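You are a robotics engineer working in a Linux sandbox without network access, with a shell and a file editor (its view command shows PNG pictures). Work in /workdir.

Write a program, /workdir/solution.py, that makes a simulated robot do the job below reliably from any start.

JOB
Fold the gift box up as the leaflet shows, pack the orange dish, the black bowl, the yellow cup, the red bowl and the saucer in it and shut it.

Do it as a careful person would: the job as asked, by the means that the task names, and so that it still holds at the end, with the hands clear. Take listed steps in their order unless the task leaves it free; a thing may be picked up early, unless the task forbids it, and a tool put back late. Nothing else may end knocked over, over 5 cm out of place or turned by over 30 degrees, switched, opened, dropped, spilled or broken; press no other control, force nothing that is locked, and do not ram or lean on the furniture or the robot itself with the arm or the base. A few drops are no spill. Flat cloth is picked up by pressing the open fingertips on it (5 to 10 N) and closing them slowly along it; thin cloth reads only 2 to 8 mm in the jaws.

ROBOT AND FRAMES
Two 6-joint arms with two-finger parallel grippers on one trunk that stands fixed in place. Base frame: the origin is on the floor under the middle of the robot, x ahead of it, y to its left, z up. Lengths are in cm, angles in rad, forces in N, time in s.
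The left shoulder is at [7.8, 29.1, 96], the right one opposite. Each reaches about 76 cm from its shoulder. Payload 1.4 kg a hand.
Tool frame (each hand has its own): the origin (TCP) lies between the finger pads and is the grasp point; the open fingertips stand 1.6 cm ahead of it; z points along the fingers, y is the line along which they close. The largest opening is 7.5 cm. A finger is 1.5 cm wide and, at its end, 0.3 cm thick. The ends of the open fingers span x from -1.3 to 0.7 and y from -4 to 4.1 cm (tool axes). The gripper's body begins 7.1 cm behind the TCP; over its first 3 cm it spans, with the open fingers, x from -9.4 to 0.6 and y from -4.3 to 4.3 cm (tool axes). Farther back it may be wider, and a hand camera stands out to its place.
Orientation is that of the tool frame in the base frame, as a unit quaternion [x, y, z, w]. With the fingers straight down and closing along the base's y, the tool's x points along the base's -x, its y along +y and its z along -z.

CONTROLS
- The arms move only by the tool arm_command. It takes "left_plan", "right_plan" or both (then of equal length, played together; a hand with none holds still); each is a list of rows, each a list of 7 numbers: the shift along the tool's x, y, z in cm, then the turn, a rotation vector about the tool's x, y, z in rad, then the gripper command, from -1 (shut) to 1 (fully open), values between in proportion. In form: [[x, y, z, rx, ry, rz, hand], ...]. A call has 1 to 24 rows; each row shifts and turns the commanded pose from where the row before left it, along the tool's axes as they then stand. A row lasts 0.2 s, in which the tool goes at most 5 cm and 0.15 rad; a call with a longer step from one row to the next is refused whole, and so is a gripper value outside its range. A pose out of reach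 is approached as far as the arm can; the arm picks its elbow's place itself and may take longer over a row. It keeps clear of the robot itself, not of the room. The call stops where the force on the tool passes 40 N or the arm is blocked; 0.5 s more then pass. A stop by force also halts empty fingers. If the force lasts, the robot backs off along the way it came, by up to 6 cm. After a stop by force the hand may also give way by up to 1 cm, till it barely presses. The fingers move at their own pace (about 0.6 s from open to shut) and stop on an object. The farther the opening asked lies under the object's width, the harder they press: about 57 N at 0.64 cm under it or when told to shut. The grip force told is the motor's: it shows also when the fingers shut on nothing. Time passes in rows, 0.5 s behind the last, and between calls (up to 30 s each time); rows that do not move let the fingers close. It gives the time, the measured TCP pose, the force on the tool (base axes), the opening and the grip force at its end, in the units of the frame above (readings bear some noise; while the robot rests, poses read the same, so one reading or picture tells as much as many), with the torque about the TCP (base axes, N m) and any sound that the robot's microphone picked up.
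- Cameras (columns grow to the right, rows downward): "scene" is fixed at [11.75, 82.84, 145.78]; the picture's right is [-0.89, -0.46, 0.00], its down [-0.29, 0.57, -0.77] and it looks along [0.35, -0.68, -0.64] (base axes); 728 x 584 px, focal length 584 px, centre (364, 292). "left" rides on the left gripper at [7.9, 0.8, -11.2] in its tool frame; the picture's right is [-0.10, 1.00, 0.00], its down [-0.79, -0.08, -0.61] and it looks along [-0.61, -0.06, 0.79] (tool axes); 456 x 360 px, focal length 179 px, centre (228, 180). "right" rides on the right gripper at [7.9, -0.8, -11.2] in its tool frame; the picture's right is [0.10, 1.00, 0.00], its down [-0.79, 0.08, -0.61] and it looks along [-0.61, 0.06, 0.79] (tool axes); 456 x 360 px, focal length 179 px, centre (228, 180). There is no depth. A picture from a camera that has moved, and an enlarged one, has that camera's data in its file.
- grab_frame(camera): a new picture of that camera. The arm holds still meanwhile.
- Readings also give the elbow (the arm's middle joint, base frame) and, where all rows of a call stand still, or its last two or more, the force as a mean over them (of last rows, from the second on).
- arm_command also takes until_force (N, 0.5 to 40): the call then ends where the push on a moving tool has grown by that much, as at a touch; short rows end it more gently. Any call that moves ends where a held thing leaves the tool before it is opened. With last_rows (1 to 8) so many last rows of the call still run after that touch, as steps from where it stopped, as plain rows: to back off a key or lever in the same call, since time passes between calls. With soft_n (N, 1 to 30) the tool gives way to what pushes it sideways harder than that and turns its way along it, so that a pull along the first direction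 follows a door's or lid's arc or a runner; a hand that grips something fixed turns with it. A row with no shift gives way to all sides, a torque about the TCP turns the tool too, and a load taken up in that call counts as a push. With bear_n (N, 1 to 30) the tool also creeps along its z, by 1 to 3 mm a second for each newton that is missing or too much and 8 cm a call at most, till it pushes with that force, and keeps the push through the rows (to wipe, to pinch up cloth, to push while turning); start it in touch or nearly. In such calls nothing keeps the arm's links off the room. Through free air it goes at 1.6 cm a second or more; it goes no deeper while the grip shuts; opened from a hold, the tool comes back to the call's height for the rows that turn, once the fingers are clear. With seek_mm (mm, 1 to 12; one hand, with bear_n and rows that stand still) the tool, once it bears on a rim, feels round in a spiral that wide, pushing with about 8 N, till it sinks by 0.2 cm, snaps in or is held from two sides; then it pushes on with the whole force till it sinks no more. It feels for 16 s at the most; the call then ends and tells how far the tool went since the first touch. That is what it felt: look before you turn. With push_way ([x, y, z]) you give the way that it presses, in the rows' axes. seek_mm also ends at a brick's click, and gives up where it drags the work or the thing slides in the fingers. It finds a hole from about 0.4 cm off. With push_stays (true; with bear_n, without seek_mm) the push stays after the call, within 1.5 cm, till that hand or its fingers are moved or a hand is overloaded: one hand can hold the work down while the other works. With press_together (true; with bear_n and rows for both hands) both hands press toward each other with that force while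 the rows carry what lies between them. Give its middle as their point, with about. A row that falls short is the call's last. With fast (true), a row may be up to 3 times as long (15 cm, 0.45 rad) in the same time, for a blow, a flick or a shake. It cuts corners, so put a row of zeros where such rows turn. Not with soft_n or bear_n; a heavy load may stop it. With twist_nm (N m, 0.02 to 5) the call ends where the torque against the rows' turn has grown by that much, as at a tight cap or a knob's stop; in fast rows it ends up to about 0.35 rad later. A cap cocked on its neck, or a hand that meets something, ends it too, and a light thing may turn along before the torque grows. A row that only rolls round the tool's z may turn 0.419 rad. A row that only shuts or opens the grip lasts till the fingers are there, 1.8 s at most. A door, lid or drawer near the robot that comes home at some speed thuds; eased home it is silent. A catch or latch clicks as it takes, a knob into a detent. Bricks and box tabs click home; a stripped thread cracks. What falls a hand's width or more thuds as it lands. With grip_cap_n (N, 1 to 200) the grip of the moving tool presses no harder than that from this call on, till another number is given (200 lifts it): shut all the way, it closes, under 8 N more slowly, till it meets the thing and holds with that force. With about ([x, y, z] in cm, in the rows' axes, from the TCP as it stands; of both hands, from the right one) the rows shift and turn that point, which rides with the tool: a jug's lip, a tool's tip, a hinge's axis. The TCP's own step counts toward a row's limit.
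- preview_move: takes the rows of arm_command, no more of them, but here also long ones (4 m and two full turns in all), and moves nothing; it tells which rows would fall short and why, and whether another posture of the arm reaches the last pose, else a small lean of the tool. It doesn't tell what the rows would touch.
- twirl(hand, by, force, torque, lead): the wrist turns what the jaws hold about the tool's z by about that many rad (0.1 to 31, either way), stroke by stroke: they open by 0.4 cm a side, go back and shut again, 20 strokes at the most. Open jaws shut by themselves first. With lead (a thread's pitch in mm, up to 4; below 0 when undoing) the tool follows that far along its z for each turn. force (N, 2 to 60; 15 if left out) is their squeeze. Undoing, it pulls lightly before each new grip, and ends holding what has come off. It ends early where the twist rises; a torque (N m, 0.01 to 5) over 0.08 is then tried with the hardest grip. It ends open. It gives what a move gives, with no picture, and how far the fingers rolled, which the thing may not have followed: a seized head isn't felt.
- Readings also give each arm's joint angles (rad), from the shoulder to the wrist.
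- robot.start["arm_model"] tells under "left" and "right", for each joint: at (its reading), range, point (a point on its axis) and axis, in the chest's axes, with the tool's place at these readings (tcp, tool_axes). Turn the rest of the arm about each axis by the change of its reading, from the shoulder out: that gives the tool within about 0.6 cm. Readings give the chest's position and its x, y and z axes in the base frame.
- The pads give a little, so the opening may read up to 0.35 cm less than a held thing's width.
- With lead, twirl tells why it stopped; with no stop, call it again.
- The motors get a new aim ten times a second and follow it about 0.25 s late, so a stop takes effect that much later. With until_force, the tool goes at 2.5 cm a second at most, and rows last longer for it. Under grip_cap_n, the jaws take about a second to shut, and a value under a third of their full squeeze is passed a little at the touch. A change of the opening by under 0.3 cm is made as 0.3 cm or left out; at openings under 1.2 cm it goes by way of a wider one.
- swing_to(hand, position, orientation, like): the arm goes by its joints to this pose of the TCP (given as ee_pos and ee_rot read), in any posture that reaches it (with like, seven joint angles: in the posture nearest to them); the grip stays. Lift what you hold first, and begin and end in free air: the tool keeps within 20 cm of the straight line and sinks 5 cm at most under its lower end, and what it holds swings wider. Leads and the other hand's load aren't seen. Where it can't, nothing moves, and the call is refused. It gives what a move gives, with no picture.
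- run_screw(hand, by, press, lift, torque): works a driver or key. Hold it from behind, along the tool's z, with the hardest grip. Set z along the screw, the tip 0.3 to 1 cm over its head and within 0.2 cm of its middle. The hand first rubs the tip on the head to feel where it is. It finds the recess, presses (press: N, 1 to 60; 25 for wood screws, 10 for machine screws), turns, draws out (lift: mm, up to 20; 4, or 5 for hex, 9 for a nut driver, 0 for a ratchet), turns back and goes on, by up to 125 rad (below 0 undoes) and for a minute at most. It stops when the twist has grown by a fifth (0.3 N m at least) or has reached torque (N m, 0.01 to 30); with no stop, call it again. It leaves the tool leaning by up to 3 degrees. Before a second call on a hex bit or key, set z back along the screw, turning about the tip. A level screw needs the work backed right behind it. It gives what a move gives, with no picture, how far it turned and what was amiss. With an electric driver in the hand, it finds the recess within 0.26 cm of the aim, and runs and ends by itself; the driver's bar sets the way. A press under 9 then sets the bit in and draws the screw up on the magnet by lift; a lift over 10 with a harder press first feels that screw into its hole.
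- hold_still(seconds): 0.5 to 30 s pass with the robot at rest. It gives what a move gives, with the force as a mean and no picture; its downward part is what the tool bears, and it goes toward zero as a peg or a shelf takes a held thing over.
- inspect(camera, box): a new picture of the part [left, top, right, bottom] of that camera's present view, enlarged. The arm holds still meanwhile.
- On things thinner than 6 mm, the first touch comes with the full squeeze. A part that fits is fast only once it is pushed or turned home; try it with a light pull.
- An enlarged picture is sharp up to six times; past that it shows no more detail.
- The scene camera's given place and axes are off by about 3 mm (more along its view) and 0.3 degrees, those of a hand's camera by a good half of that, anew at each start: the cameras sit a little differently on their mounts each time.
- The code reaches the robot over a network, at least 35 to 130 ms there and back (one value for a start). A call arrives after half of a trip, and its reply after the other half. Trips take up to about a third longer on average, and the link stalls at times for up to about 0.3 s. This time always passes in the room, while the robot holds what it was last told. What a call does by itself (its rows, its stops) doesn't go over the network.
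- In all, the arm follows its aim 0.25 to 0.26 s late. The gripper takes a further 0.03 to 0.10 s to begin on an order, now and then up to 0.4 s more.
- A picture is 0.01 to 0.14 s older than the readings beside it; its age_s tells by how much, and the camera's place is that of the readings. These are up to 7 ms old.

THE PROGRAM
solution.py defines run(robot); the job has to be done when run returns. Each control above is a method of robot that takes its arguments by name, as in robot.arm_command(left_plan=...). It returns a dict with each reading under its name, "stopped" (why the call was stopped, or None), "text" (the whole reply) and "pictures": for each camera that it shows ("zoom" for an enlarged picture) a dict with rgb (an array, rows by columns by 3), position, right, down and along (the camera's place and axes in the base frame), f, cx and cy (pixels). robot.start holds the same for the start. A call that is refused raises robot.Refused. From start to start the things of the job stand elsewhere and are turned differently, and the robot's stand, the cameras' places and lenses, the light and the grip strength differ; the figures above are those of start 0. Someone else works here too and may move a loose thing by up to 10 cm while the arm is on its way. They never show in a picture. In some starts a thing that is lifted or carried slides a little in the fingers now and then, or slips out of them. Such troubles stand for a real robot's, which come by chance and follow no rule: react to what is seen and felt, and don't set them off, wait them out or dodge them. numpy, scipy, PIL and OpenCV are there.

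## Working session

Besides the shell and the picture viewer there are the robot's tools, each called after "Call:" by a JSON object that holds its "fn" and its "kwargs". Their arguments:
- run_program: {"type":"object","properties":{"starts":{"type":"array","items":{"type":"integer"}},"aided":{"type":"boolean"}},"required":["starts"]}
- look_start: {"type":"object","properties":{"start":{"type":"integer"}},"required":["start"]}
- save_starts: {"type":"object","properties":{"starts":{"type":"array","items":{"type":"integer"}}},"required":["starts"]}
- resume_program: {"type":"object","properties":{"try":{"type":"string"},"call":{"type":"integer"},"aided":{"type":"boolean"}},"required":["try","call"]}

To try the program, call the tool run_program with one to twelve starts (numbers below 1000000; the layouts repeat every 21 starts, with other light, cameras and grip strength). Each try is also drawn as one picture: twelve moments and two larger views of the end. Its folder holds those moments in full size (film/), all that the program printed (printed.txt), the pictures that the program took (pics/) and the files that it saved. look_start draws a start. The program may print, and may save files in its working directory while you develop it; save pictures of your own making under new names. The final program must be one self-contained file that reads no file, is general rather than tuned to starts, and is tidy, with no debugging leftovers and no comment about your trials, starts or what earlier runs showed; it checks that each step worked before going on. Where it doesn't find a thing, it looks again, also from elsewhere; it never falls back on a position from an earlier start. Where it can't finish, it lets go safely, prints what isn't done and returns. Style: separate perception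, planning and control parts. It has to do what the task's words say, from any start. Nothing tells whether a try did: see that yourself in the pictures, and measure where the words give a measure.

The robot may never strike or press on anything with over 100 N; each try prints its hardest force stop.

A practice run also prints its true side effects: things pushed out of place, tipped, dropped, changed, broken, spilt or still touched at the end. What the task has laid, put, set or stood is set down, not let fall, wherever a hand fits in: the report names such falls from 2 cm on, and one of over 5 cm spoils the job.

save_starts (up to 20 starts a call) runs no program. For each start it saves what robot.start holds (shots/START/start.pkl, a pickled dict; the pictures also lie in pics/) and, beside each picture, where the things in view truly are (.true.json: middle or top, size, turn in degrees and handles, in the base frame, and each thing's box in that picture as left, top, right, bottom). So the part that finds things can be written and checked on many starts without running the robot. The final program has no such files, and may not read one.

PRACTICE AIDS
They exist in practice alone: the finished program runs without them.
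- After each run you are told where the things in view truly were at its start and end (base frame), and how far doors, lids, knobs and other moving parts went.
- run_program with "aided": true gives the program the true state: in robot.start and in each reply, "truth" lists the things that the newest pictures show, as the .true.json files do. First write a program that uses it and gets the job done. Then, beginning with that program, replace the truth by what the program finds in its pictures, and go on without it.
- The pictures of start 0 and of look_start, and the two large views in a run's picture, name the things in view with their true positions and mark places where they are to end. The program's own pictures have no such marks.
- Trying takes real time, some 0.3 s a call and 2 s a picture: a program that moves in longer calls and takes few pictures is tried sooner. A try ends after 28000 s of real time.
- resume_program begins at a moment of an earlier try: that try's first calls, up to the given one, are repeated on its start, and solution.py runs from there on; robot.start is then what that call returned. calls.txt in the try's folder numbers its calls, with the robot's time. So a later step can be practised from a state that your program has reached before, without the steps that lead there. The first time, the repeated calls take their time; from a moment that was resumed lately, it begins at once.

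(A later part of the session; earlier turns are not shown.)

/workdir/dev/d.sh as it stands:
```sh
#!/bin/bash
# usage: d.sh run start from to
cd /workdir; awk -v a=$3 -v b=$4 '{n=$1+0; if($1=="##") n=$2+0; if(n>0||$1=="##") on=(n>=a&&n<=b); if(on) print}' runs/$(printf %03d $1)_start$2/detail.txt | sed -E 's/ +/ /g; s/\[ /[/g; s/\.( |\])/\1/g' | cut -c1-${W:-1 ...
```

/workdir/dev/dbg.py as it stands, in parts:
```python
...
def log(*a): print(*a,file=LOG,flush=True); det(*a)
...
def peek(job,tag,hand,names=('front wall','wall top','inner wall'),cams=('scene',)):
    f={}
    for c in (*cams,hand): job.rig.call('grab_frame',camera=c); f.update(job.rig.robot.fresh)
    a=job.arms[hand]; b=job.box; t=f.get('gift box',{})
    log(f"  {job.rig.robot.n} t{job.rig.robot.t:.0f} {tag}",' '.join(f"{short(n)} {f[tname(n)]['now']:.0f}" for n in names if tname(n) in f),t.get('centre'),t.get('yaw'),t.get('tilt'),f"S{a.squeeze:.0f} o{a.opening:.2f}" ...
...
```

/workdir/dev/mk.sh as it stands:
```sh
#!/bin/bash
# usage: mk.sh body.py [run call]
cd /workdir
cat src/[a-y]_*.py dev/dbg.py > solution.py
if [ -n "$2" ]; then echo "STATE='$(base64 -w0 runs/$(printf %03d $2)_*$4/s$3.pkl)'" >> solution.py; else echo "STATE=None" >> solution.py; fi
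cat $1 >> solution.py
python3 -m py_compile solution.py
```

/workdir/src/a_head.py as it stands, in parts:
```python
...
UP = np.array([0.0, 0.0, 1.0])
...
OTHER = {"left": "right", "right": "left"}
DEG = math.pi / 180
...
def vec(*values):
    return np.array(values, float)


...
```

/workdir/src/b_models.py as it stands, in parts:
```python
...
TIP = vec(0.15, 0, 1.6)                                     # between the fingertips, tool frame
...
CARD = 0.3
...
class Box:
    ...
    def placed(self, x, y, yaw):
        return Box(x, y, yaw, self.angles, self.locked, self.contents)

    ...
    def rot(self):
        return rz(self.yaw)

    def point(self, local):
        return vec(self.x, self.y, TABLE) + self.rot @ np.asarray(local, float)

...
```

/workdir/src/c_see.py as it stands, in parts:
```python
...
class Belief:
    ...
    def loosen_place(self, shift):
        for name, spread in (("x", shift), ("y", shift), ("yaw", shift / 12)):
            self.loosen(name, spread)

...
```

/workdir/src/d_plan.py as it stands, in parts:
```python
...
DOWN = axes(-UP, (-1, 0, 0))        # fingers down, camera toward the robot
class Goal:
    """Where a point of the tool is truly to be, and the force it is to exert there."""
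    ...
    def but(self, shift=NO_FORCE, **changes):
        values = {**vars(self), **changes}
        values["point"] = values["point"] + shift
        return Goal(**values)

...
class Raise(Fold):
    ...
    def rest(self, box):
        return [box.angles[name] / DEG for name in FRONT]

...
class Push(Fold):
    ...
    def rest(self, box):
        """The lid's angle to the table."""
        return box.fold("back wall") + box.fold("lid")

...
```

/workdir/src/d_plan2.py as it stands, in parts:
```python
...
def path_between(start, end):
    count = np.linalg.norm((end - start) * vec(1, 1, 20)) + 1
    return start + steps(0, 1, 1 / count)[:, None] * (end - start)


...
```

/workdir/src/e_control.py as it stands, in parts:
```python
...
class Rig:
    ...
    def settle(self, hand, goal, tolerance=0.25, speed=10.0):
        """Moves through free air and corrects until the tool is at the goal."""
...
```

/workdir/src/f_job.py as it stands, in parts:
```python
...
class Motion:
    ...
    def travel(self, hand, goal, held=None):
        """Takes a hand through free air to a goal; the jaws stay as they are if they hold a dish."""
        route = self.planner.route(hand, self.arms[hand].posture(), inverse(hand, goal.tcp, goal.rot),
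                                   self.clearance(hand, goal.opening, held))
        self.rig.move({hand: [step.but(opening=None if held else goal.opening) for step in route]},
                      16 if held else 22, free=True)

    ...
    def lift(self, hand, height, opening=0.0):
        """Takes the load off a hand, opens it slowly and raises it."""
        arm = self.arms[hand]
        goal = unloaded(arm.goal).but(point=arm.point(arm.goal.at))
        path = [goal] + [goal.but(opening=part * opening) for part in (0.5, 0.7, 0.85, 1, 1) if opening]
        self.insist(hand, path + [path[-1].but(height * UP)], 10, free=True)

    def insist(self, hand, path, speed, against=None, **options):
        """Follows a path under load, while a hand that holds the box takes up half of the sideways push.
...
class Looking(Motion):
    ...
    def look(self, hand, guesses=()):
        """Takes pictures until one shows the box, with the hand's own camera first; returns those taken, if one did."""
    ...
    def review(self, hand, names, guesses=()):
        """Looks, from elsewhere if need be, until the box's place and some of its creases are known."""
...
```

```bash
cd /workdir; sed -n 1,435p src/c_see.py
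```

```text
# ======================================================================================
# Perception: the box, and the errors of arms and cameras
# ======================================================================================

def rim_samples(spacing=0.6):
    """Points on the panels' rims: panel, place, outward normal, and the crease they lie on."""
    rows = []
    loops = [(name, panel.outline, 1) for name, panel in PANELS.items()]
    loops += [("floor", np.array(slot), -1) for slot in SLOTS]
    for name, outline, sense in loops:
        for a, b in zip(outline, np.roll(outline, -1, 0)):
            length = np.linalg.norm(b - a)
            count = int(length / spacing)
            normal = vec(b[1] - a[1], a[0] - b[0]) / length
            if inside(outline, ((a + b) / 2 + 0.02 * normal)[None])[0] == (sense > 0):
                normal = -normal
            for i in range(count):
                point = a + (b - a) * (i + 0.5) / count
                beyond = (point + 0.05 * normal)[None]
                crease = 0
                for other, panel in PANELS.items():
                    if other != name and sense > 0 and inside(panel.outline, beyond)[0]:
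                        crease = max(NAMES.index(other), NAMES.index(name))
                rows.append((NAMES.index(name), *point, 0, *normal, 0, crease))
    rows = np.array(rows)
    return rows[:, 0].astype(int), rows[:, 1:4], rows[:, 4:7], rows[:, 7].astype(int)


RIM_PANEL, RIM_POINT, RIM_NORMAL, RIM_CREASE = rim_samples()


def carried_by(name):
    """Indices of a panel and of all that hang on it."""
    group = [name]
    for other, panel in PANELS.items():
        if panel.parent in group:
            group.append(other)
    return [NAMES.index(n) for n in group]


CARRIED = {name: np.isin(np.arange(len(NAMES)), carried_by(name)) for name in NAMES}
CARD_CHROMA = vec(0.27, -0.38)      # log(R / G) and log(B / G) of brown card in white light


class View:
    """A picture with its camera, whose pose is corrected by a small twist about a pivot."""

    def __init__(self, picture, pivot, twist_per_state):
        self.rgb = np.asarray(picture["rgb"])
        self.log = np.log(cv2.GaussianBlur(self.rgb.astype(np.float32), (0, 0), 0.7) + 6)
        self.given_at = np.array(picture["position"], float)
        self.given_rot = axes(picture["along"], picture["right"])
        self.f = float(picture["f"])
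        self.centre = vec(picture["cx"], picture["cy"]) - 0.5
        self.pivot = pivot
        self.twist_per_state = twist_per_state
        self.hidden = np.zeros(self.rgb.shape[:2], np.uint8)
        self.card = CARD_CHROMA

    def correct(self, state):
        twist = self.twist_per_state @ state
        spin = turn(twist[3:])
        self.rot = spin @ self.given_rot
        self.moved_pivot = self.pivot + twist[:3]
        self.at = self.moved_pivot + spin @ (self.given_at - self.pivot)

    def project(self, points):
        """Pixels and depths of points."""
        local = (np.asarray(points, float) - self.at) @ self.rot
        depth = local[..., 2]
        return self.centre + self.f * local[..., :2] / np.maximum(depth, 0.5)[..., None], depth

    def on_level(self, pixels, height):
        """Where the rays of pixels meet a level plane."""
        flat = (np.asarray(pixels, float) - self.centre) / self.f
        rays = np.concatenate([flat, np.ones_like(flat[..., :1])], -1) @ self.rot.T
        return self.at + rays * ((height - self.at[2]) / np.minimum(rays[..., 2:], -1e-3))

    def hide(self, hull, grow):
        """Marks what a convex body covers."""
        pixels, depth = self.project(hull)
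        if depth.min() > 1.0:
            outline = cv2.convexHull(np.clip(pixels, -5000, 5000).astype(np.int32))
            cv2.fillConvexPoly(self.hidden, outline, 1)
            cv2.polylines(self.hidden, [outline], True, 1, max(1, int(2 * grow * self.f / depth.mean())))

    def shows(self, points, border=3):
        pixels, depth = self.project(points)
        height, width = self.hidden.shape
        column, row = np.round(pixels).astype(int).T
        within = ((depth > 3) & (column >= border) & (column < width - border)
                  & (row >= border) & (row < height - border))
        return within & (self.hidden[row.clip(0, height - 1), column.clip(0, width - 1)] == 0)

    def sample(self, image, pixels):
        pixels = pixels.astype(np.float32)
        return cv2.remap(image, pixels[..., 0], pixels[..., 1], cv2.INTER_LINEAR,
                         borderMode=cv2.BORDER_REPLICATE)


def chroma(log):
    return np.stack([log[..., 0] - log[..., 1], log[..., 2] - log[..., 1]], -1)


def card_likeness(log, card):
    off = chroma(log) - card
    along = off @ unit(card)
    across = off @ unit((card[1], -card[0]))
    return np.exp(-0.5 * ((along / 0.2) ** 2 + (across / 0.09) ** 2))


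def rough_card_likeness(log):
    """The same for card under any light."""
    off = chroma(log) - CARD_CHROMA
    along, across = off @ unit(CARD_CHROMA), off @ unit((CARD_CHROMA[1], -CARD_CHROMA[0]))
    return np.exp(-0.5 * ((along / 0.2) ** 2 + (across / 0.11) ** 2))


def visible_rims(box, view, wanted=None):
    """The rim points on the faces that the camera sees: index, place and normal in the picture."""
    frames = box.frames()
    rots = np.array([frames[n][0] for n in NAMES])
    shifts = np.array([frames[n][1] for n in NAMES])
    folded = np.array([True] + [abs(box.angles[n]) > 0.6 for n in NAMES[1:]])
    keep = folded[RIM_CREASE] if wanted is None else folded[RIM_CREASE] & wanted[RIM_PANEL]
    index = np.flatnonzero(keep)
    rot = rots[RIM_PANEL[index]]
    points = np.einsum("nij,nj->ni", rot, RIM_POINT[index]) + shifts[RIM_PANEL[index]]
    normals = np.einsum("nij,nj->ni", rot, RIM_NORMAL[index])
    sight = view.at - points
    facing = np.einsum("ni,ni->n", sight, rot[:, :, 2]) / np.linalg.norm(sight, axis=1)
    points = points + np.sign(facing)[:, None] * rot[:, :, 2] * CARD / 2
    concave = (RIM_CREASE[index] > 0) & (facing > 0)
    points = points - concave[:, None] * normals * CARD / 2
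    good = view.shows(points) & (np.abs(facing) > 0.1)
    for k, name in enumerate(NAMES):
        eye = (view.at - shifts[k]) @ rots[k]
        spot = (points - 0.1 * normals - shifts[k]) @ rots[k]
        behind = good & (spot[:, 2] * np.sign(eye[2]) < -0.05) & (RIM_PANEL[index] != k)
        if behind.any():
            part = (spot[behind, 2] / (spot[behind, 2] - eye[2]))[:, None]
            good[behind] = ~inside(PANELS[name].outline, (spot[behind] * (1 - part) + eye * part)[:, :2])
    index, points, normals, rot = index[good], points[good], normals[good], rot[good]
    pixels = view.project(points)[0]
    along = view.project(points + 0.1 * np.cross(rot[:, :, 2], normals))[0] - pixels
    across = np.stack([along[:, 1], -along[:, 0]], 1) / (np.linalg.norm(along, axis=1)[:, None] + 1e-9)
    outward = view.project(points + 0.1 * normals)[0] - pixels
    across *= np.sign(np.einsum("ni,ni->n", across, outward))[:, None]
    return index, points, pixels, across


def edge_strength(view, pixels, across, reach):
    """How much each place on the normals looks like the end of a card face, within +-reach px."""
    steps = np.arange(-reach - 3, reach + 4)
    line = pixels[:, None] + steps[None, :, None] * across[:, None]
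    along = np.stack([across[:, 1], -across[:, 0]], 1)[:, None]
    log = sum(view.sample(view.log, line + k * along) for k in (-1.5, 0, 1.5)) / 3
    step = log[:, 4:-2] - log[:, 2:-4]
    contrast = np.abs(step.mean(2)) + np.linalg.norm(chroma(step), axis=2)
    strength = card_likeness(log[:, :-6], view.card) * contrast / (contrast + 0.25)
    return strength * (view.sample(view.hidden, line[:, 3:-3]) == 0)


def learn_card_colour(box, view):
    """Takes the card's colour in this picture from where the box should be."""
    _, _, pixels, across = visible_rims(box, view)
    if len(pixels) > 10:
        log = view.sample(view.log, pixels[:, None] - across[:, None] * vec(4, 9, 15)[:, None])
        log = log.reshape(-1, 3)
        colours = chroma(log)[np.linalg.norm(chroma(log) - CARD_CHROMA, axis=1) < 0.28]
        if len(colours) > 20:
            view.card = np.median(colours, 0)


def match_rims(box, view, reach, wanted=None):
    """Pairs rim points with edges in the picture: index, point, normal, miss (px) and weight."""
    index, points, pixels, across = visible_rims(box, view, wanted)
    if len(index) == 0:
        return index, points, across, np.zeros(0), np.zeros(0)
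    strength = edge_strength(view, pixels, across, reach + 1)
    middle = strength[:, 1:-1]
    peaks = middle * (middle >= strength[:, :-2]) * (middle >= strength[:, 2:])
    offsets = np.arange(-reach, reach + 1)
    best = (peaks * np.exp(-0.5 * (offsets / reach) ** 2)).argmax(1)
    rows = np.arange(len(index))
    low, top, high = (strength[rows, best + k] for k in range(3))
    miss = offsets[best] + np.clip(0.5 * (high - low) / (2 * top - low - high + 1e-6), -0.5, 0.5)
    weight = np.clip((peaks[rows, best] - 0.12) / 0.3, 0, 1) * np.where(RIM_CREASE[index] > 0, 0.3, 1)
    return index, points, across, miss, weight


def rim_support(box, view, wanted):
    """Evidence for a state of the box: rim points on edges count for it, the others against."""
    index, _, pixels, across = visible_rims(box, view, wanted)
    if len(index) == 0:
        return 0.0
    reach = int(np.clip(round(0.15 * view.f / np.linalg.norm(view.at - box.point(UP))), 1, 8))
    strength = edge_strength(view, pixels, across, reach).max(1)
    return float(((np.minimum(strength, 0.6) - 0.2) * np.where(RIM_CREASE[index], 0.3, 1)).sum())


def silhouette_points(box, view):
    """Points that should look like card (+1), and points of the table round it that shouldn't (-1)."""
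    card = card_points(box)[::4]
    grid = np.array(list(itertools.product(np.arange(-19, 19.1, 1.5), np.arange(-25, 40, 1.5), [0])))
    table = grid @ box.rot.T + box.point((0, 0, 0))
    table = table[cKDTree(card[:, :2]).query(table[:, :2])[0] < 5]
    free = np.ones(len(table), bool)
    for name, (rot, shift) in box.frames().items():
        eye, spot = (view.at - shift) @ rot, (table - shift) @ rot
        part = (spot[:, 2] / (spot[:, 2] - eye[2]))[:, None]
        free &= ~inside(PANELS[name].outline, (spot * (1 - part) + eye * part)[:, :2])
    return np.vstack([card, table[free]]), np.repeat([1.0, -1.0], [len(card), free.sum()])


def silhouette_scores(box, view, points, signs, likeness, changes):
    """How well the card's silhouette fits, for many twists of the camera with shifts of the box."""
    spins = Rotation.from_rotvec(changes[:, 3:6]).as_matrix()
    yaws = Rotation.from_rotvec(changes[:, 8:9] * UP).as_matrix()
    middle = box.point((0, 0, 0))
    centres = middle + changes[:, 6:9] * vec(1, 1, 0) - view.moved_pivot - changes[:, :3]
    moved = ((points - middle) @ yaws.swapaxes(1, 2) + centres[:, None]) @ spins + view.moved_pivot
    pixels, depth = view.project(moved)
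    values = cv2.remap(likeness, *pixels.astype(np.float32).transpose(2, 0, 1), cv2.INTER_NEAREST) * (depth > 3)
    return (values * signs + 0.5 * (values == 0)).sum(1)


class Fit:
    """An estimate from one picture, with the rim points that agree and its distance from the prior."""

    def __init__(self, mean, cov, matched, visible, surprise):
        self.mean, self.cov, self.matched, self.surprise = mean, cov, matched, surprise
        self.share = matched / (visible + 3)
        self.merit = matched - 2 * (visible - matched) - surprise


class Belief:
    """Joint estimate, with covariance, of the box and of the errors of arms and scene camera.

    An arm's part holds joint offsets (6), a shift (3), sag under its own weight (3), give under
    load (6) and a local remainder (6) that fades as the arm moves on.
    """

    ARM = {"left": slice(0, 24), "right": slice(24, 48)}
    SCENE = slice(48, 54)
    INDEX = {name: 54 + i for i, name in enumerate(["x", "y", "yaw"] + NAMES[1:])}
    LOCAL_SPREAD = np.repeat([0.13, 0.004], 3)

    def __init__(self):
        arm = np.concatenate([[0.01] * 3, [0.05] * 3, [1.0] * 3, [0.02] * 3, [0.06] * 6, self.LOCAL_SPREAD])
        spread = np.concatenate([arm, arm, [0.35] * 3, [0.005] * 3, [9, 10, 0.35], [0.003] * 14])
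        self.mean = np.zeros(len(spread))
        self.mean[self.INDEX["x"]] = 43.0       # the box is first looked for in front of the robot
        self.cov = np.diag(spread ** 2)
        self.locked, self.contents = False, {}
        for part in self.ARM.values():
            self.mean[part][12:18] = 0.1
            self.tie_shift_to_offsets(part)

    def tie_shift_to_offsets(self, part):
        """The readings place a downward tool to about a centimetre, whatever its turn's error."""
        hand = "left" if part.start == 0 else "right"
        q = inverse(hand, vec(40, 15 * HANDS[hand], TABLE + 8), np.diag([-1.0, 1, -1]))
        rows = self.arm_twist(hand, q, np.zeros(6))[:3]
        gain = self.cov @ rows.T @ np.linalg.inv(rows @ self.cov @ rows.T + 0.7 ** 2 * np.eye(3))
        self.cov = self.cov - gain @ rows @ self.cov

    def arm_twist(self, hand, q, strain):
        """The matrix that gives, from the state, the twist of the true tool from the read one."""
        tcp, rot, (shoulder, elbow, pitch, wrist) = arm_chain(hand, q)
        jac = jacobian(hand, q, tcp)
        out = rz(-HANDS[hand] * q[0])[:, 0]
        levers = vec((pitch + 0.5 * elbow - 1.5 * shoulder) @ out / 50 - 1, (pitch - elbow) @ out / 25 - 1,
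                     (wrist + 3 * rot[:, 2] - pitch) @ out / 10)
        matrix = np.zeros((6, len(self.mean)))
        matrix[:, self.ARM[hand]] = np.hstack([jac, np.eye(6, 3), jac[:, 1:4] * levers, -jac * strain, np.eye(6)])
        return matrix

    def arm_moved(self, hand, joint_change):
        local = np.arange(self.ARM[hand].stop - 6, self.ARM[hand].stop)
        keep = math.exp(-np.linalg.norm(joint_change * vec(2, 2, 2, 1, 1, 0.5)) / 1.0)
        self.mean[local] *= keep
        self.cov[local] *= keep
        self.cov[:, local] *= keep
        self.cov[local, local] += (1 - keep ** 2) * self.LOCAL_SPREAD ** 2

    @property
    def box(self):
        value = {name: float(self.mean[i]) for name, i in self.INDEX.items()}
        return Box(value.pop("x"), value.pop("y"), value.pop("yaw"), value, self.locked, self.contents)

    def spread(self, name):
        return math.sqrt(self.cov[self.INDEX[name], self.INDEX[name]])

    def unsure(self):
        return [name for name in NAMES[1:] if self.spread(name) > 0.06]

    def expect(self, name, value, spread):
        """Starts a quantity anew from a guess."""
        i = self.INDEX[name]
        self.mean[i], self.cov[i], self.cov[:, i] = value, 0, 0
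        self.cov[i, i] = spread ** 2

    def loosen(self, name, spread):
        self.cov[self.INDEX[name], self.INDEX[name]] += spread ** 2

    def loosen_place(self, shift):
        for name, spread in (("x", shift), ("y", shift), ("yaw", shift / 12)):
            self.loosen(name, spread)

    def search(self, view, seed=0):
        """Moves the estimate to where the card's silhouette fits the picture, however far that is."""
        view.correct(self.mean)
        box, generator = self.box, np.random.default_rng(seed)
        points, signs = silhouette_points(box, view)
        likeness = np.tanh(2 * np.log(rough_card_likeness(view.log) / 0.25 + 1e-3)) * (view.hidden == 0)
        rows = np.vstack([view.twist_per_state, np.eye(len(self.mean))[[self.INDEX[k] for k in ("x", "y", "yaw")]]])
        prior = rows @ self.cov @ rows.T + 1e-10 * np.eye(9)
        root, mean, cov = np.linalg.cholesky(prior), np.zeros(9), 2.5 * np.eye(9)
        for count in (1200, 500, 400, 300, 300, 300, 300):
            draws = generator.multivariate_normal(mean, cov, count)
            scores = silhouette_scores(box, view, points, signs, likeness.astype(np.float32), draws @ root.T)
            best = draws[np.argsort(dot(draws, draws) - scores)[:35]]
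            mean, cov = best.mean(0), 1.2 * np.cov(best.T) + 0.1 * cov
        self.mean = self.mean + self.cov @ rows.T @ np.linalg.solve(prior, root @ mean)

    def rim_rows(self, box, view, span, wanted):
        """Linearised equations from a view, and the counts of matched and of visible rim points."""
        reach = int(np.clip(span * view.f / np.linalg.norm(view.at - box.point(UP)), 2, 40))
        index, points, across, miss, weight = match_rims(box, view, reach, wanted)
        pixels, depth = view.project(points)
        lateral = dot(across, pixels - view.centre)
        grad = np.column_stack([view.f * across, -lateral]) / depth[:, None] @ view.rot.T
        rows = np.hstack([-grad, np.cross(grad, points - view.moved_pivot)]) @ view.twist_per_state
        rows[:, self.INDEX["x"]], rows[:, self.INDEX["y"]] = grad[:, 0], grad[:, 1]
        rows[:, self.INDEX["yaw"]] = np.cross(points - box.point(UP), grad)[:, 2]
        frames = box.frames()
        for name in NAMES[1:]:
            rot, shift = frames[name]
            moment = np.cross(points - rot @ PANELS[name].hinge - shift, grad) @ (rot @ PANELS[name].axis)
            rows[:, self.INDEX[name]] = moment * CARRIED[name][RIM_PANEL[index]]
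        noise = np.hypot(0.5, 0.06 * view.f / depth)
        cut = RIM_CREASE[index] == 0
        matched = cut & (weight > 0.3) & (np.abs(miss) < 2.5 * noise)
        return rows / noise[:, None], miss / noise, weight, np.maximum(1, 0.3 * reach / noise), matched.sum(), cut.sum()

    def fit(self, view, prior, span, wanted=None):
        """Draws the model onto the edges that lie within span cm of it."""
        precision = np.linalg.inv(self.cov)
        spans = [span]
        while spans[-1] > 0.26:
            spans.append(max(0.25, spans[-1] * 0.75))
        for span in [spans[0]] + spans + [0.25]:
            view.correct(self.mean)
            rows, miss, weight, width, matched, visible = self.rim_rows(self.box, view, span, wanted)
            step = np.zeros(len(prior))
            for _ in range(3):
                trust = 0.25 * weight * np.minimum(width, 3) / (width ** 2 + (miss - rows @ step) ** 2)
                normal = (rows.T * trust) @ rows + precision
                step = np.linalg.solve(normal, (rows.T * trust) @ miss + precision @ (prior - self.mean))
            self.mean = self.mean + step
        view.correct(self.mean)
        cov = np.linalg.inv(normal)
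        return Fit(self.mean, (cov + cov.T) / 2, matched, visible, (self.mean - prior) @ precision @ (self.mean - prior))

    def scan(self, view, name, known):
        """Tries the angles of one crease and takes the best supported."""
        i, box = self.INDEX[name], self.box
        step = 0.22 / max(4.0, PANELS[name].length * (3 if name in ("back wall", "front wall") else 1))
        angles = np.arange(-0.25, 2.2, step)
        scores = [rim_support(box.copy(**{name: a}), view, CARRIED[name] & known)
                  - 2 * math.log1p(((a - self.mean[i]) / self.spread(name)) ** 2 / 4) for a in angles]
        self.mean[i] = angles[int(np.argmax(scores))]

    def attempt(self, view, prior, span):
        """Fits the panels whose angles are known, then finds the others one by one."""
        unsure = self.unsure()

        def known():
            return ~np.any([CARRIED[name] for name in unsure] + [np.zeros(len(NAMES), bool)], 0)

        view.correct(self.mean)
        learn_card_colour(self.box, view)
        fit = self.fit(view, prior, span, known())
        if not unsure:
            return fit
        while unsure:
            self.scan(view, unsure.pop(0), known())
        return self.fit(view, prior, 0.5)

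    def update(self, view, least_share=0.7):
        """Takes in a picture.  Where it doesn't show the box as believed, nothing changes."""
        prior, fits = self.mean.copy(), []
        for seed in range(4):
            self.mean = prior.copy()
            if seed:
                self.search(view, seed)
            fits.append(self.attempt(view, prior, (0.8, 0.8, 1.3, 0.5)[seed]))
            if fits[-1].share > 0.88 and fits[-1].surprise < 25 and (seed or fits[-1].matched > 120):
                break
        best = self.last_fit = max(fits, key=lambda fit: fit.merit)
        good = best.matched >= 30 and best.share >= least_share and best.surprise < 80
        self.mean, self.cov = (best.mean, best.cov) if good else (prior, self.cov)
        view.correct(self.mean)
        return good

    def expect_angles(self, box, spreads):
        """Starts some creases anew from those of a box."""
        for name, spread in spreads.items():
            self.expect(name, box.angles[name], spread)

    def recognise(self, view, guesses):
        """Takes in a picture under the best of several guesses, each a box with the spreads of some creases."""
        before, results = (self.mean, self.cov), []
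        for guess in guesses:
            self.mean, self.cov = before[0].copy(), before[1].copy()
            self.expect_angles(*guess)
            if self.update(view):
                results.append(self.last_fit)
        if results:
            self.last_fit = max(results, key=lambda fit: fit.merit)
        self.mean, self.cov = (self.last_fit.mean, self.last_fit.cov) if results else before
        view.correct(self.mean)
        return bool(results)

    def find_again(self, view):
        """Takes in a picture that shows the box clearly, though some way from where it was believed to be."""
        before = self.mean.copy(), self.cov.copy()
        self.loosen_place(5.0)
        if self.update(view, 0.8) and self.last_fit.matched >= 70:
            return True
        self.mean, self.cov = before
        view.correct(self.mean)
        return False
```

```bash
cd /workdir; dev/d.sh 62 1 496 535 | grep -v look; dev/d.sh 62 1 569 610 | grep -v look;  dev/d.sh 62 1 145 166
```

```text
## 496 Prise nw l(1.4,1.0,0.0,0.7) None
 501 l at [-7.2 23.6 0.4] goal [-7.2 23.4 0.3] drot [0 0 0] F [1 -1 -14] o 5.56 0.1
 502 l at [-8.2 23.6 0.3] goal [-7.8 23.4 0.4] drot [1 0 0] F [4 0 -20] o 4.19 9.2
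 503 l at [-8.4 23.6 0.3] goal [-8.1 23.4 0.4] drot [0 0 0] F [4 -0 -18] o 3.94 11.8
 504 l at [-8.5 23.6 0.4] goal [-8.1 23.4 0.6] drot [0 1 0] F [2 -0 -15] o 3.9 10.1
 505 l at [-8.3 23.5 0.3] goal [-7.9 23.4 0.7] drot [0 0 0] F [2 -1 -8] o 3.64 0.0
 506 l at [-8.3 23.2 5 ] goal [-8.1 23.4 4.6] drot [-1 -0 0] F [1 0 1] o 5.35 0.0
496 Prise nw l(1.4,1.0,0.0,0.7) 31s 37,-9,-1(e0.3) ns 80/89 nw 8±3/5 fs 82/89 
## 507 Prise nw l(3.2,1.0,0.0,0.7) None
 513 l at [-7.2 25.4 0.4] goal [-7.3 25.2 0.3] drot [-0 0 0] F [1 -1 -14] o 5.64 0.1
 514 l at [-8 25.4 0.4] goal [-7.8 25.2 0.4] drot [0 0 0] F [4 -0 -19] o 4.19 6.0
 515 l at [-8.2 25.4 0.4] goal [-8.1 25.2 0.5] drot [-0 0 0] F [3 -0 -17] o 3.89 10.2
 516 l at [-8.2 25.4 0.4] goal [-8 25.2 0.6] drot [-0 1 0] F [2 -0 -15] o 3.89 10.9
 517 l at [-8.1 25.1 0.3] goal [-7.9 25.2 0.7] drot [-1 1 1] F [-0 0 -12] o 3.63 0.1
 518 l at [-8.3 25.3 5.1] goal [-8.1 25.2 4.6] drot [-0 0 0] F [1 -0 -0] o 5.33 0.1
507 Prise nw l(3.2,1.0,0.0,0.7) 25s 37,-9,-1(e0.3) ns 80/89 nw 11±3/8 fs 82/89 
## 519 Prise nw l(-0.4,1.0,0.0,0.7) None
 525 l at [-7.1 21.7 0.4] goal [-7.2 21.6 0.3] drot [0 0 0] F [2 -0 -17] o 5.61 0.2
 526 l at [-7.8 21.7 0.4] goal [-7.8 21.6 0.4] drot [1 0 0] F [4 0 -22] o 4.09 7.0
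 527 l at [-8 21.7 0.4] goal [-8.1 21.6 0.5] drot [-0 0 0] F [3 -0 -18] o 3.92 14.9
 528 l at [-8 21.6 0.4] goal [-8 21.6 0.7] drot [0 0 -0] F [1 1 -20] o 3.92 15.1
 529 l at [-7.9 21.6 0.5] goal [-7.9 21.6 0.7] drot [0 0 -0] F [-2 1 -15] o 3.85 11.9
 531 STOP stopped in row 3 (left hand): the held thing left the tool; the commanded pose is now the measured one
 532 l at [-8.1 20.8 5.2] goal [-8 21.6 4.6] drot [-2 -0 0] F [1 1 -3] o 5.34 0.0
519 Prise nw l(-0.4,1.0,0.0,0.7) 35s 37,-9,-1(e0.2) ns 80/89 nw 21/19 
## 569 Prise Fw l(-1.4,-1.0,0.0,0.7) None
 576 l at [8 23 0.3] goal [7.2 23.4 0.3] drot [-1 -0 0] F [-3 2 -26] o 5.67 0.1
 577 l at [8.5 22.7 0.3] goal [7.8 23.4 0.3] drot [-2 0 1] F [-4 1 -26] o 4.04 0.1
 578 l at [8.6 22.7 0.3] goal [8.1 23.4 0.3] drot [-2 0 1] F [-3 1 -25] o 3.93 9.5
 579 l at [8.4 22.8 0.3] goal [8.1 23.4 0.5] drot [-2 1 0] F [-1 1 -19] o 3.67 0.1
 580 l at [8.7 23.4 4 ] goal [8.1 23.4 4.4] drot [-1 -1 -0] F [-2 -0 4] o 5.35 0.0
 582 NOFIT scene sh0.70/99/5 37,-9,-2(e0.2) ns 80 nw 96/100 fs 83/89 fbe 82/84
569 Prise Fw l(-1.4,-1.0,0.0,0.7) 33s 37,-9,-2(e0.1) ns 80/89 Fw 0/0 nofit[582]
## 584 Prise Fw l(-1.4,1.0,0.0,0.7) None
 591 l at [7.9 23.2 0.2] goal [7.3 23.4 0.3] drot [-0 -0 -0] F [-3 -1 -24] o 5.65 0.1
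 592 l at [8.1 23.2 0.2] goal [7.8 23.4 0.2] drot [-1 0 -0] F [-4 -1 -25] o 3.99 0.1
 593 l at [8.2 23.2 0.2] goal [8.1 23.4 0.2] drot [-1 1 -0] F [-4 -1 -26] o 3.83 6.9
 594 l at [8.5 23.2 0.2] goal [8.5 23.4 0.3] drot [-1 1 -0] F [-3 -1 -26] o 3.58 8.1
 595 l at [8.7 23.2 0.2] goal [8.8 23.4 0.3] drot [-0 1 -0] F [-3 -1 -24] o 3.1 1.4
 596 l at [9.2 23.5 4.2] goal [8.8 23.4 4.3] drot [-0 -1 0] F [-1 0 3] o 4.72 0.1
584 Prise Fw l(-1.4,1.0,0.0,0.7) 23s 38,-9,-3(e0.1) Fw -2±3/0 
## 597 Prise Fw l(-3.2,1.0,0.0,0.7) None
 603 l at [7.5 25.2 0.3] goal [7.2 25.2 0.3] drot [-0 0 -0] F [-3 -1 -22] o 5.58 0.1
 604 l at [8 25.1 0.1] goal [7.8 25.2 0.3] drot [-1 1 -0] F [-4 -1 -25] o 4.02 0.1
 605 l at [8.2 25.1 0.2] goal [8.1 25.2 0.3] drot [-0 0 -1] F [-3 -0 -22] o 3.67 3.1
 606 l at [8.3 25.1 0.2] goal [8.5 25.2 0.3] drot [-1 1 -1] F [-3 -1 -24] o 3.38 0.3
 607 l at [8.4 25.1 0.2] goal [8.8 25.2 0.3] drot [-1 2 -0] F [-3 -1 -25] o 3.09 0.5
 608 l at [8.6 25.1 4.2] goal [8.8 25.2 4.3] drot [-1 -1 -0] F [-1 2 6] o 4.71 0.1
597 Prise Fw l(-3.2,1.0,0.0,0.7) 16s 38,-9,-4(e0.1) Fw -2/0 
## 610 Prise Fw l(0.4,1.0,0.0,0.7) None
610 Prise Fw l(0.4,1.0,0.0,0.7) 20s 38,-9,-3(e0.2) Fw -2±2/0 
 145 look hand sh0.92/145/1 37,-8,0(e0.2) wt 7±3/0 iw 14±3/22 ns 62/63
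## 145 Prise fs r(0.0,1.0,0.0,0.7) None
 149 look hand sh0.96/151/4 37,-8,0(e0.0) wt 7±3/0 iw 14±3/22 ns 62/63
 152 r at [7.7 0.1 0 ] goal [7.7 0 0.3] drot [-0 0 0] F [-3 -0 -19] o 6.4 0.1
 153 r at [8.4 0.2 0.1] goal [8.3 0 0 ] drot [0 -0 0] F [-4 -0 -20] o 4.92 4.6
 154 r at [8.6 0.2 0 ] goal [8.6 0 0.1] drot [-0 -1 0] F [-3 0 -16] o 4.67 7.0
 155 r at [8.7 0.2 0 ] goal [8.9 0 0.1] drot [0 0 0] F [-3 0 -17] o 4.59 19.7
 156 r at [8.7 0.2 0.3] goal [8.8 0 0.3] drot [1 -0 0] F [-3 -0 -11] o 4.56 18.1
 157 r at [8.2 -0.2 0.3] goal [8.6 0 0.5] drot [1 0 1] F [-3 -0 -6] o 4.19 0.0
 158 r at [8.5 -0.4 4.5] goal [8.8 0 4.3] drot [-0 -1 0] F [-2 1 5] o 5.8 0.1
 159 look hand sh0.94/146/1 37,-8,0(e0.1) wt 7±3/0 iw 14±3/22 ns 62/63 fs 14/14
145 Prise fs r(0.0,1.0,0.0,0.7) 33s 37,-8,0(e0.1) iw 14±3/22 fs 14/14 
## 159 Bend fs r(0.0,1.0,0.0) None
 161 look hand sh0.96/166/2 37,-8,0(e0.0) wt 7±3/0 iw 14±3/22 ns 62/63 fs 13/14
 163 r at [9.9 0.2 0 ] goal [9.7 -0 -0.1] drot [1 -0 0] F [0 -0 -8] o 6.5 0.0
 164 r at [3.8 -1.3 0.6] goal [6.7 -0 3.7] drot [-1 7 0] F [-2 0 7] o 0.0 39.2
 166 r at [10.3 0 7.4] goal [10.4 -0 7.7] drot [0 -0 0] F [-0 0 4] o 3.31 0.0
159 Bend fs r(0.0,1.0,0.0) 22s 36,-8,1(e0.3) iw 14±3/22 fs 18±2/11 
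```

```bash
cd /workdir; ls runs/062_start1 | grep -v '^[osv][0-9]' | head -20; ls tmp | head -100 | tr '\n' ' '; grep -il 'drag\|slide' tmp/*.py dev/*.py | head -20; for i in 2 3 4 5 6 7 8 9 10 11 12; do d=$(ls -d runs/$(printf %03d $i)_* | head -1); echo "== $d"; head -c 400 $d/printed.txt; done 2>/dev/null | cut -c1-160 | head -70
```

```text
calls.txt
detail.txt
film
film.png
log.txt
pics
printed.txt
solution.py
a.png b.png c1.py c2.py c3.py c4.py c5.py c6.py c7.py c8.py d1.py d_plan_v2.py e1.py e10.py e11.py e12.py e13.py e14.py e15.py e16.py e17.py e18.py e19.py e2.py e20.py e21.py e22.py e23.py e24.py e25.py e26.py e27.py e28.py e3.py e4.py e5.py e6.py e7.py e8.py e9.py empty.py err.pkl f_job_v2.py first.pkl g.py geo.py kin0.py l0 l1 leaf0.png leaf1.png log.txt m0.png m1.png m1.py p.py p1.py p2.py p3.py pinch.py push_op.py push_sec.py rect.png rect.py rooms.pkl src_v1 t.py t2.py t3.py t4.py t5.py t6.py t7.py t8.py t9.py tmp/f_job_v2.py
== 
== runs/003_start0
(584, 728, 3)
{'position': array([ 11.75,  82.84, 145.78]), 'right': array([-0.888 , -0.4598,  0.    ]), 'down': array([-0.2949,  0.5695, -0.7673]), 'along': array([ 0.3528, 
(584, 728, 3)
(584, 728, 3)
(584, 728, 3)
(584, 728, 3)
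(584, 728, 3)
(584, 728, 3)
(584, 728, 3)
(584, 728, 3)
[{'name': 'gift box', 'centre': [51.2, == runs/004_start1
(584, 728, 3) {'position': array([  5.17,   5.19, 220.89]), 'right': array([-0.1236, -0.9923,  0.    ]), 'down': array([-0.9698,  0.1208, -0.212 ]), 'along': ar
== runs/005_start4
== runs/006_start4
== runs/007_start4
== runs/008_start2
Traceback (most recent call last):
  File "solution.py", line 133, in run
    x.swing('left',[-15.5,3,8],Rl,-1)
    ~~~~~~~^^^^^^^^^^^^^^^^^^^^^^^^^^
  File "solution.py", line 90, in== runs/009_start4
== runs/010_start4
== runs/011_start4
== runs/012_start4
```

```bash
cd /workdir; cat > tmp/x1.py <<'E'
def main(job):
    for press,shift,dyaw,op in ((6,(-6,0),0,7.0),(10,(0,-6),0,7.0),(10,(0,0),15,7.0),(15,(4,4),-15,7.0),(10,(-5,0),0,0.0)):
        box=job.box
        hand='left' if box.y>0 else 'right'
        def goal(b,p): return Goal(b.point((0,4,CARD)),b.rot@DOWN,TIP,op,-p*UP)
        job.rest(OTHER[hand]); job.travel(hand,goal(box,0).but(4*UP)); job.look(hand); box=job.box
        job.rig.settle(hand,goal(box,0).but(UP))
        job.insist(hand,[goal(box,0),goal(box,press)],4,dwell=1)
        end=box.place+vec(*shift,dyaw*DEG)
        peek(job,'before',hand,())
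        job.insist(hand,[goal(box.placed(*p),press) for p in path_between(box.place,end)],5,dwell=1)
        peek(job,f'press {press} want {(end-box.place)*vec(1,1,57.3)}',hand,())
        job.lift(hand,6)
        job.belief.loosen_place(3)
        job.review(hand,[])
        log('moved',(job.box.place-box.place)*vec(1,1,57.3))
E
dev/mk.sh tmp/x1.py
```

```text
(no output)
```

Call:
{"fn": "run_program", "kwargs": {"starts": [1], "aided": true}}

```text
start 1: the program ran to its end; ended at 57 s after 59 calls; force stops 0; side effects: none; picture: runs/063_start1/film.png
truly, at the start (base frame, cm): gift box middle [46.9, 8.1, 74.1], turned -1.0 degrees; orange dish middle [35.5, -24.7, 74.9], turned -146.0 degrees; gift box inside top [46.9, 8.3, 74.3], turned -1.0 degrees; black bowl middle [45.4, -35.2, 75.0], turned -136.0 degrees; yellow cup middle [57.2, -22.0, 75.1], turned -6.0 degrees; red bowl middle [43.4, 53.2, 75.0], turned -4.0 degrees; saucer middle [29.4, 41.1, 74.8], turned 9.0 degrees; gift box left back ear middle [36.4, 19.5, 74.1], turned to 0.0 degrees (shut 90.0, open 0.0); gift box left side middle [36.2, 8.4, 74.1], turned to -0.0 degrees (shut 90.0, open 0.0); gift box left lid wing middle [37.7, 30.6, 74.1], turned to 0.0 degrees (shut 90.0, open 0.0); gift box back wall middle [47.1, 19.4, 74.1], turned to -0.0 degrees (shut 90.0, open 0.0); gift box left front ear middle [35.9, -2.9, 74.1], turned to -0.0 degrees (shut 90.0, open 0.0); gift box lid middle [47.4, 30.1, 74.1], turned to 0.0 degrees (shut 90.0, open 0.0); gift box front wall middle [46.6, -3.1, 74.1], turned to -0.0 degrees (shut 90.0, open 0.0); gift box wall top middle [46.6, -6.0, 74.1], turned to -0.0 degrees (shut 90.0, open 0.0); gift box right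 back ear middle [57.8, 19.1, 74.1], turned to 0.0 degrees (shut 90.0, open 0.0)
truly, at the end (base frame, cm): gift box middle [43.7, 6.3, 74.1], turned -2.0 degrees; orange dish middle [35.5, -24.7, 74.9], turned -146.0 degrees; gift box inside top [43.7, 6.5, 74.3], turned -2.0 degrees; black bowl middle [45.4, -35.2, 75.0], turned -136.0 degrees; yellow cup middle [57.2, -22.0, 75.1], turned -6.0 degrees; red bowl middle [43.4, 53.2, 75.0], turned -4.0 degrees; saucer middle [29.4, 41.1, 74.8], turned 9.0 degrees; gift box back wall middle [44.0, 17.5, 74.2], turned to 0.0 degrees (shut 90.0, open 0.0); gift box left side middle [33.0, 6.6, 74.2], turned to 0.1 degrees (shut 90.0, open 0.0); gift box right side middle [54.4, 5.9, 74.2], turned to 0.1 degrees (shut 90.0, open 0.0); gift box left back ear middle [33.3, 17.8, 74.2], turned to 0.1 degrees (shut 90.0, open 0.0); gift box right back ear middle [54.7, 17.1, 74.2], turned to 0.2 degrees (shut 90.0, open 0.0); gift box front wall middle [43.3, -4.9, 74.2], turned to 0.1 degrees (shut 90.0, open 0.0); gift box lid middle [44.4, 28.2, 74.2], turned to -0.0 degrees (shut 90.0, open 0.0); gift box wall top middle [43.2, -7.8, 74.2], turned to 0.0 degrees (shut 90.0, open 0.0); gift box left front ear middle [32.6, -4.6, 74.2], turned to 0.2 degrees (shut 90.0, open 0.0)
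truly, parts that move: gift box left back ear turns from 90 (shut) to 0 (open) degrees: 0 at the start, 0 to 0.1 on the way, 0.1 at the end; gift box left side turns from 90 (shut) to 0 (open) degrees: -0 at the start, -0 to 0.1 on the way, 0.1 at the end; gift box left lid wing turns from 90 (shut) to 0 (open) degrees: 0 at the start, 0 to 0 on the way, 0 at the end; gift box back wall turns from 90 (shut) to 0 (open) degrees: -0 at the start, -0 to 0.1 on the way, 0 at the end; gift box left front ear turns from 90 (shut) to 0 (open) degrees: -0 at the start, -0 to 0.2 on the way, 0.2 at the end; gift box lid turns from 90 (shut) to 0 (open) degrees: 0 at the start, -0.1 to 0 on the way, -0 at the end; gift box front wall turns from 90 (shut) to 0 (open) degrees: -0 at the start, -0 to 0.4 on the way, 0.1 at the end; gift box wall top turns from 90 (shut) to 0 (open) degrees: -0 at the start, -0 to -0 on the way, 0 at the end
```

```bash
cd /workdir; cat runs/063_start1/log.txt | cut -c1-190
```

```text
begin 47,8,-1(e0.3)  ['orange dish', 'black bowl', 'yellow cup', 'red bowl', 'saucer']
  8 t12 before  [46.9, 8.1, 74.1] -1.0 0 S0 o6.99 [0.2 3.9 0.4] [-0.   4.   0.3] [-0.  0. -6.]
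  11 t15 press 6 want [-6.  0.  0.]  [43.9, 8.2, 74.1] -1.0 0 S0 o7.00 [-3.8  3.8  0.4] [-6.   3.9  0.3] [-2. -1. -6.]
moved [-3.08  0.05  0.62]
  19 t22 before  [43.8, 8.2, 74.1] -1.0 0 S0 o6.99 [0.  4.  0.4] [0.  4.  0.3] [ 0. -0. -9.]
  22 t24 press 10 want [ 0. -6.  0.]  [44.0, 5.3, 74.1] -1.0 0 S0 o6.95 [0.  0.7 0.6] [ 0.1 -2.   0.3] [-0. -3. -9.]
moved [ 0.13 -2.94 -0.12]
  30 t31 before  [44.0, 5.2, 74.1] -1.0 0 S0 o6.99 [-0.2  4.2  0.3] [0.  4.  0.3] [  0.  -0. -10.]
  33 t34 press 10 want [ 0.  0. 15.]  [44.0, 5.2, 74.1] -1.0 0 S0 o6.99 [-0.5  4.1  0.3] [-1.   3.9  0.3] [ -1.  -1. -12.]
moved [0.01 0.03 0.03]
  43 t42 before  [44.0, 5.2, 74.1] -1.0 0 S0 o6.97 [-0.2  4.1  0.3] [-0.   4.   0.3] [  0.  -0. -14.]
  46 t46 press 15 want [  4.   4. -15.]  [45.1, 6.7, 74.1] -1.0 0 S0 o6.95 [0.1 6.  0.6] [5.  7.9 0.3] [  5.   3. -13.]
moved [ 1.04  1.37 -0.78]
  54 t53 before  [45.1, 6.7, 74.1] -1.0 0 S37 o0.00 [-0.1  4.1  0.3] [0.  4.  0.3] [ 0. -0. -9.]
  57 t55 press 10 want [-5.  0.  0.]  [43.7, 6.3, 74.1] -2.0 0 S37 o0.00 [-1.6  3.5  0.4] [-5.   3.9  0.3] [-3. -0. -9.]
moved [-1.39 -0.34 -0.33]
end 59 t57 wall 64
```

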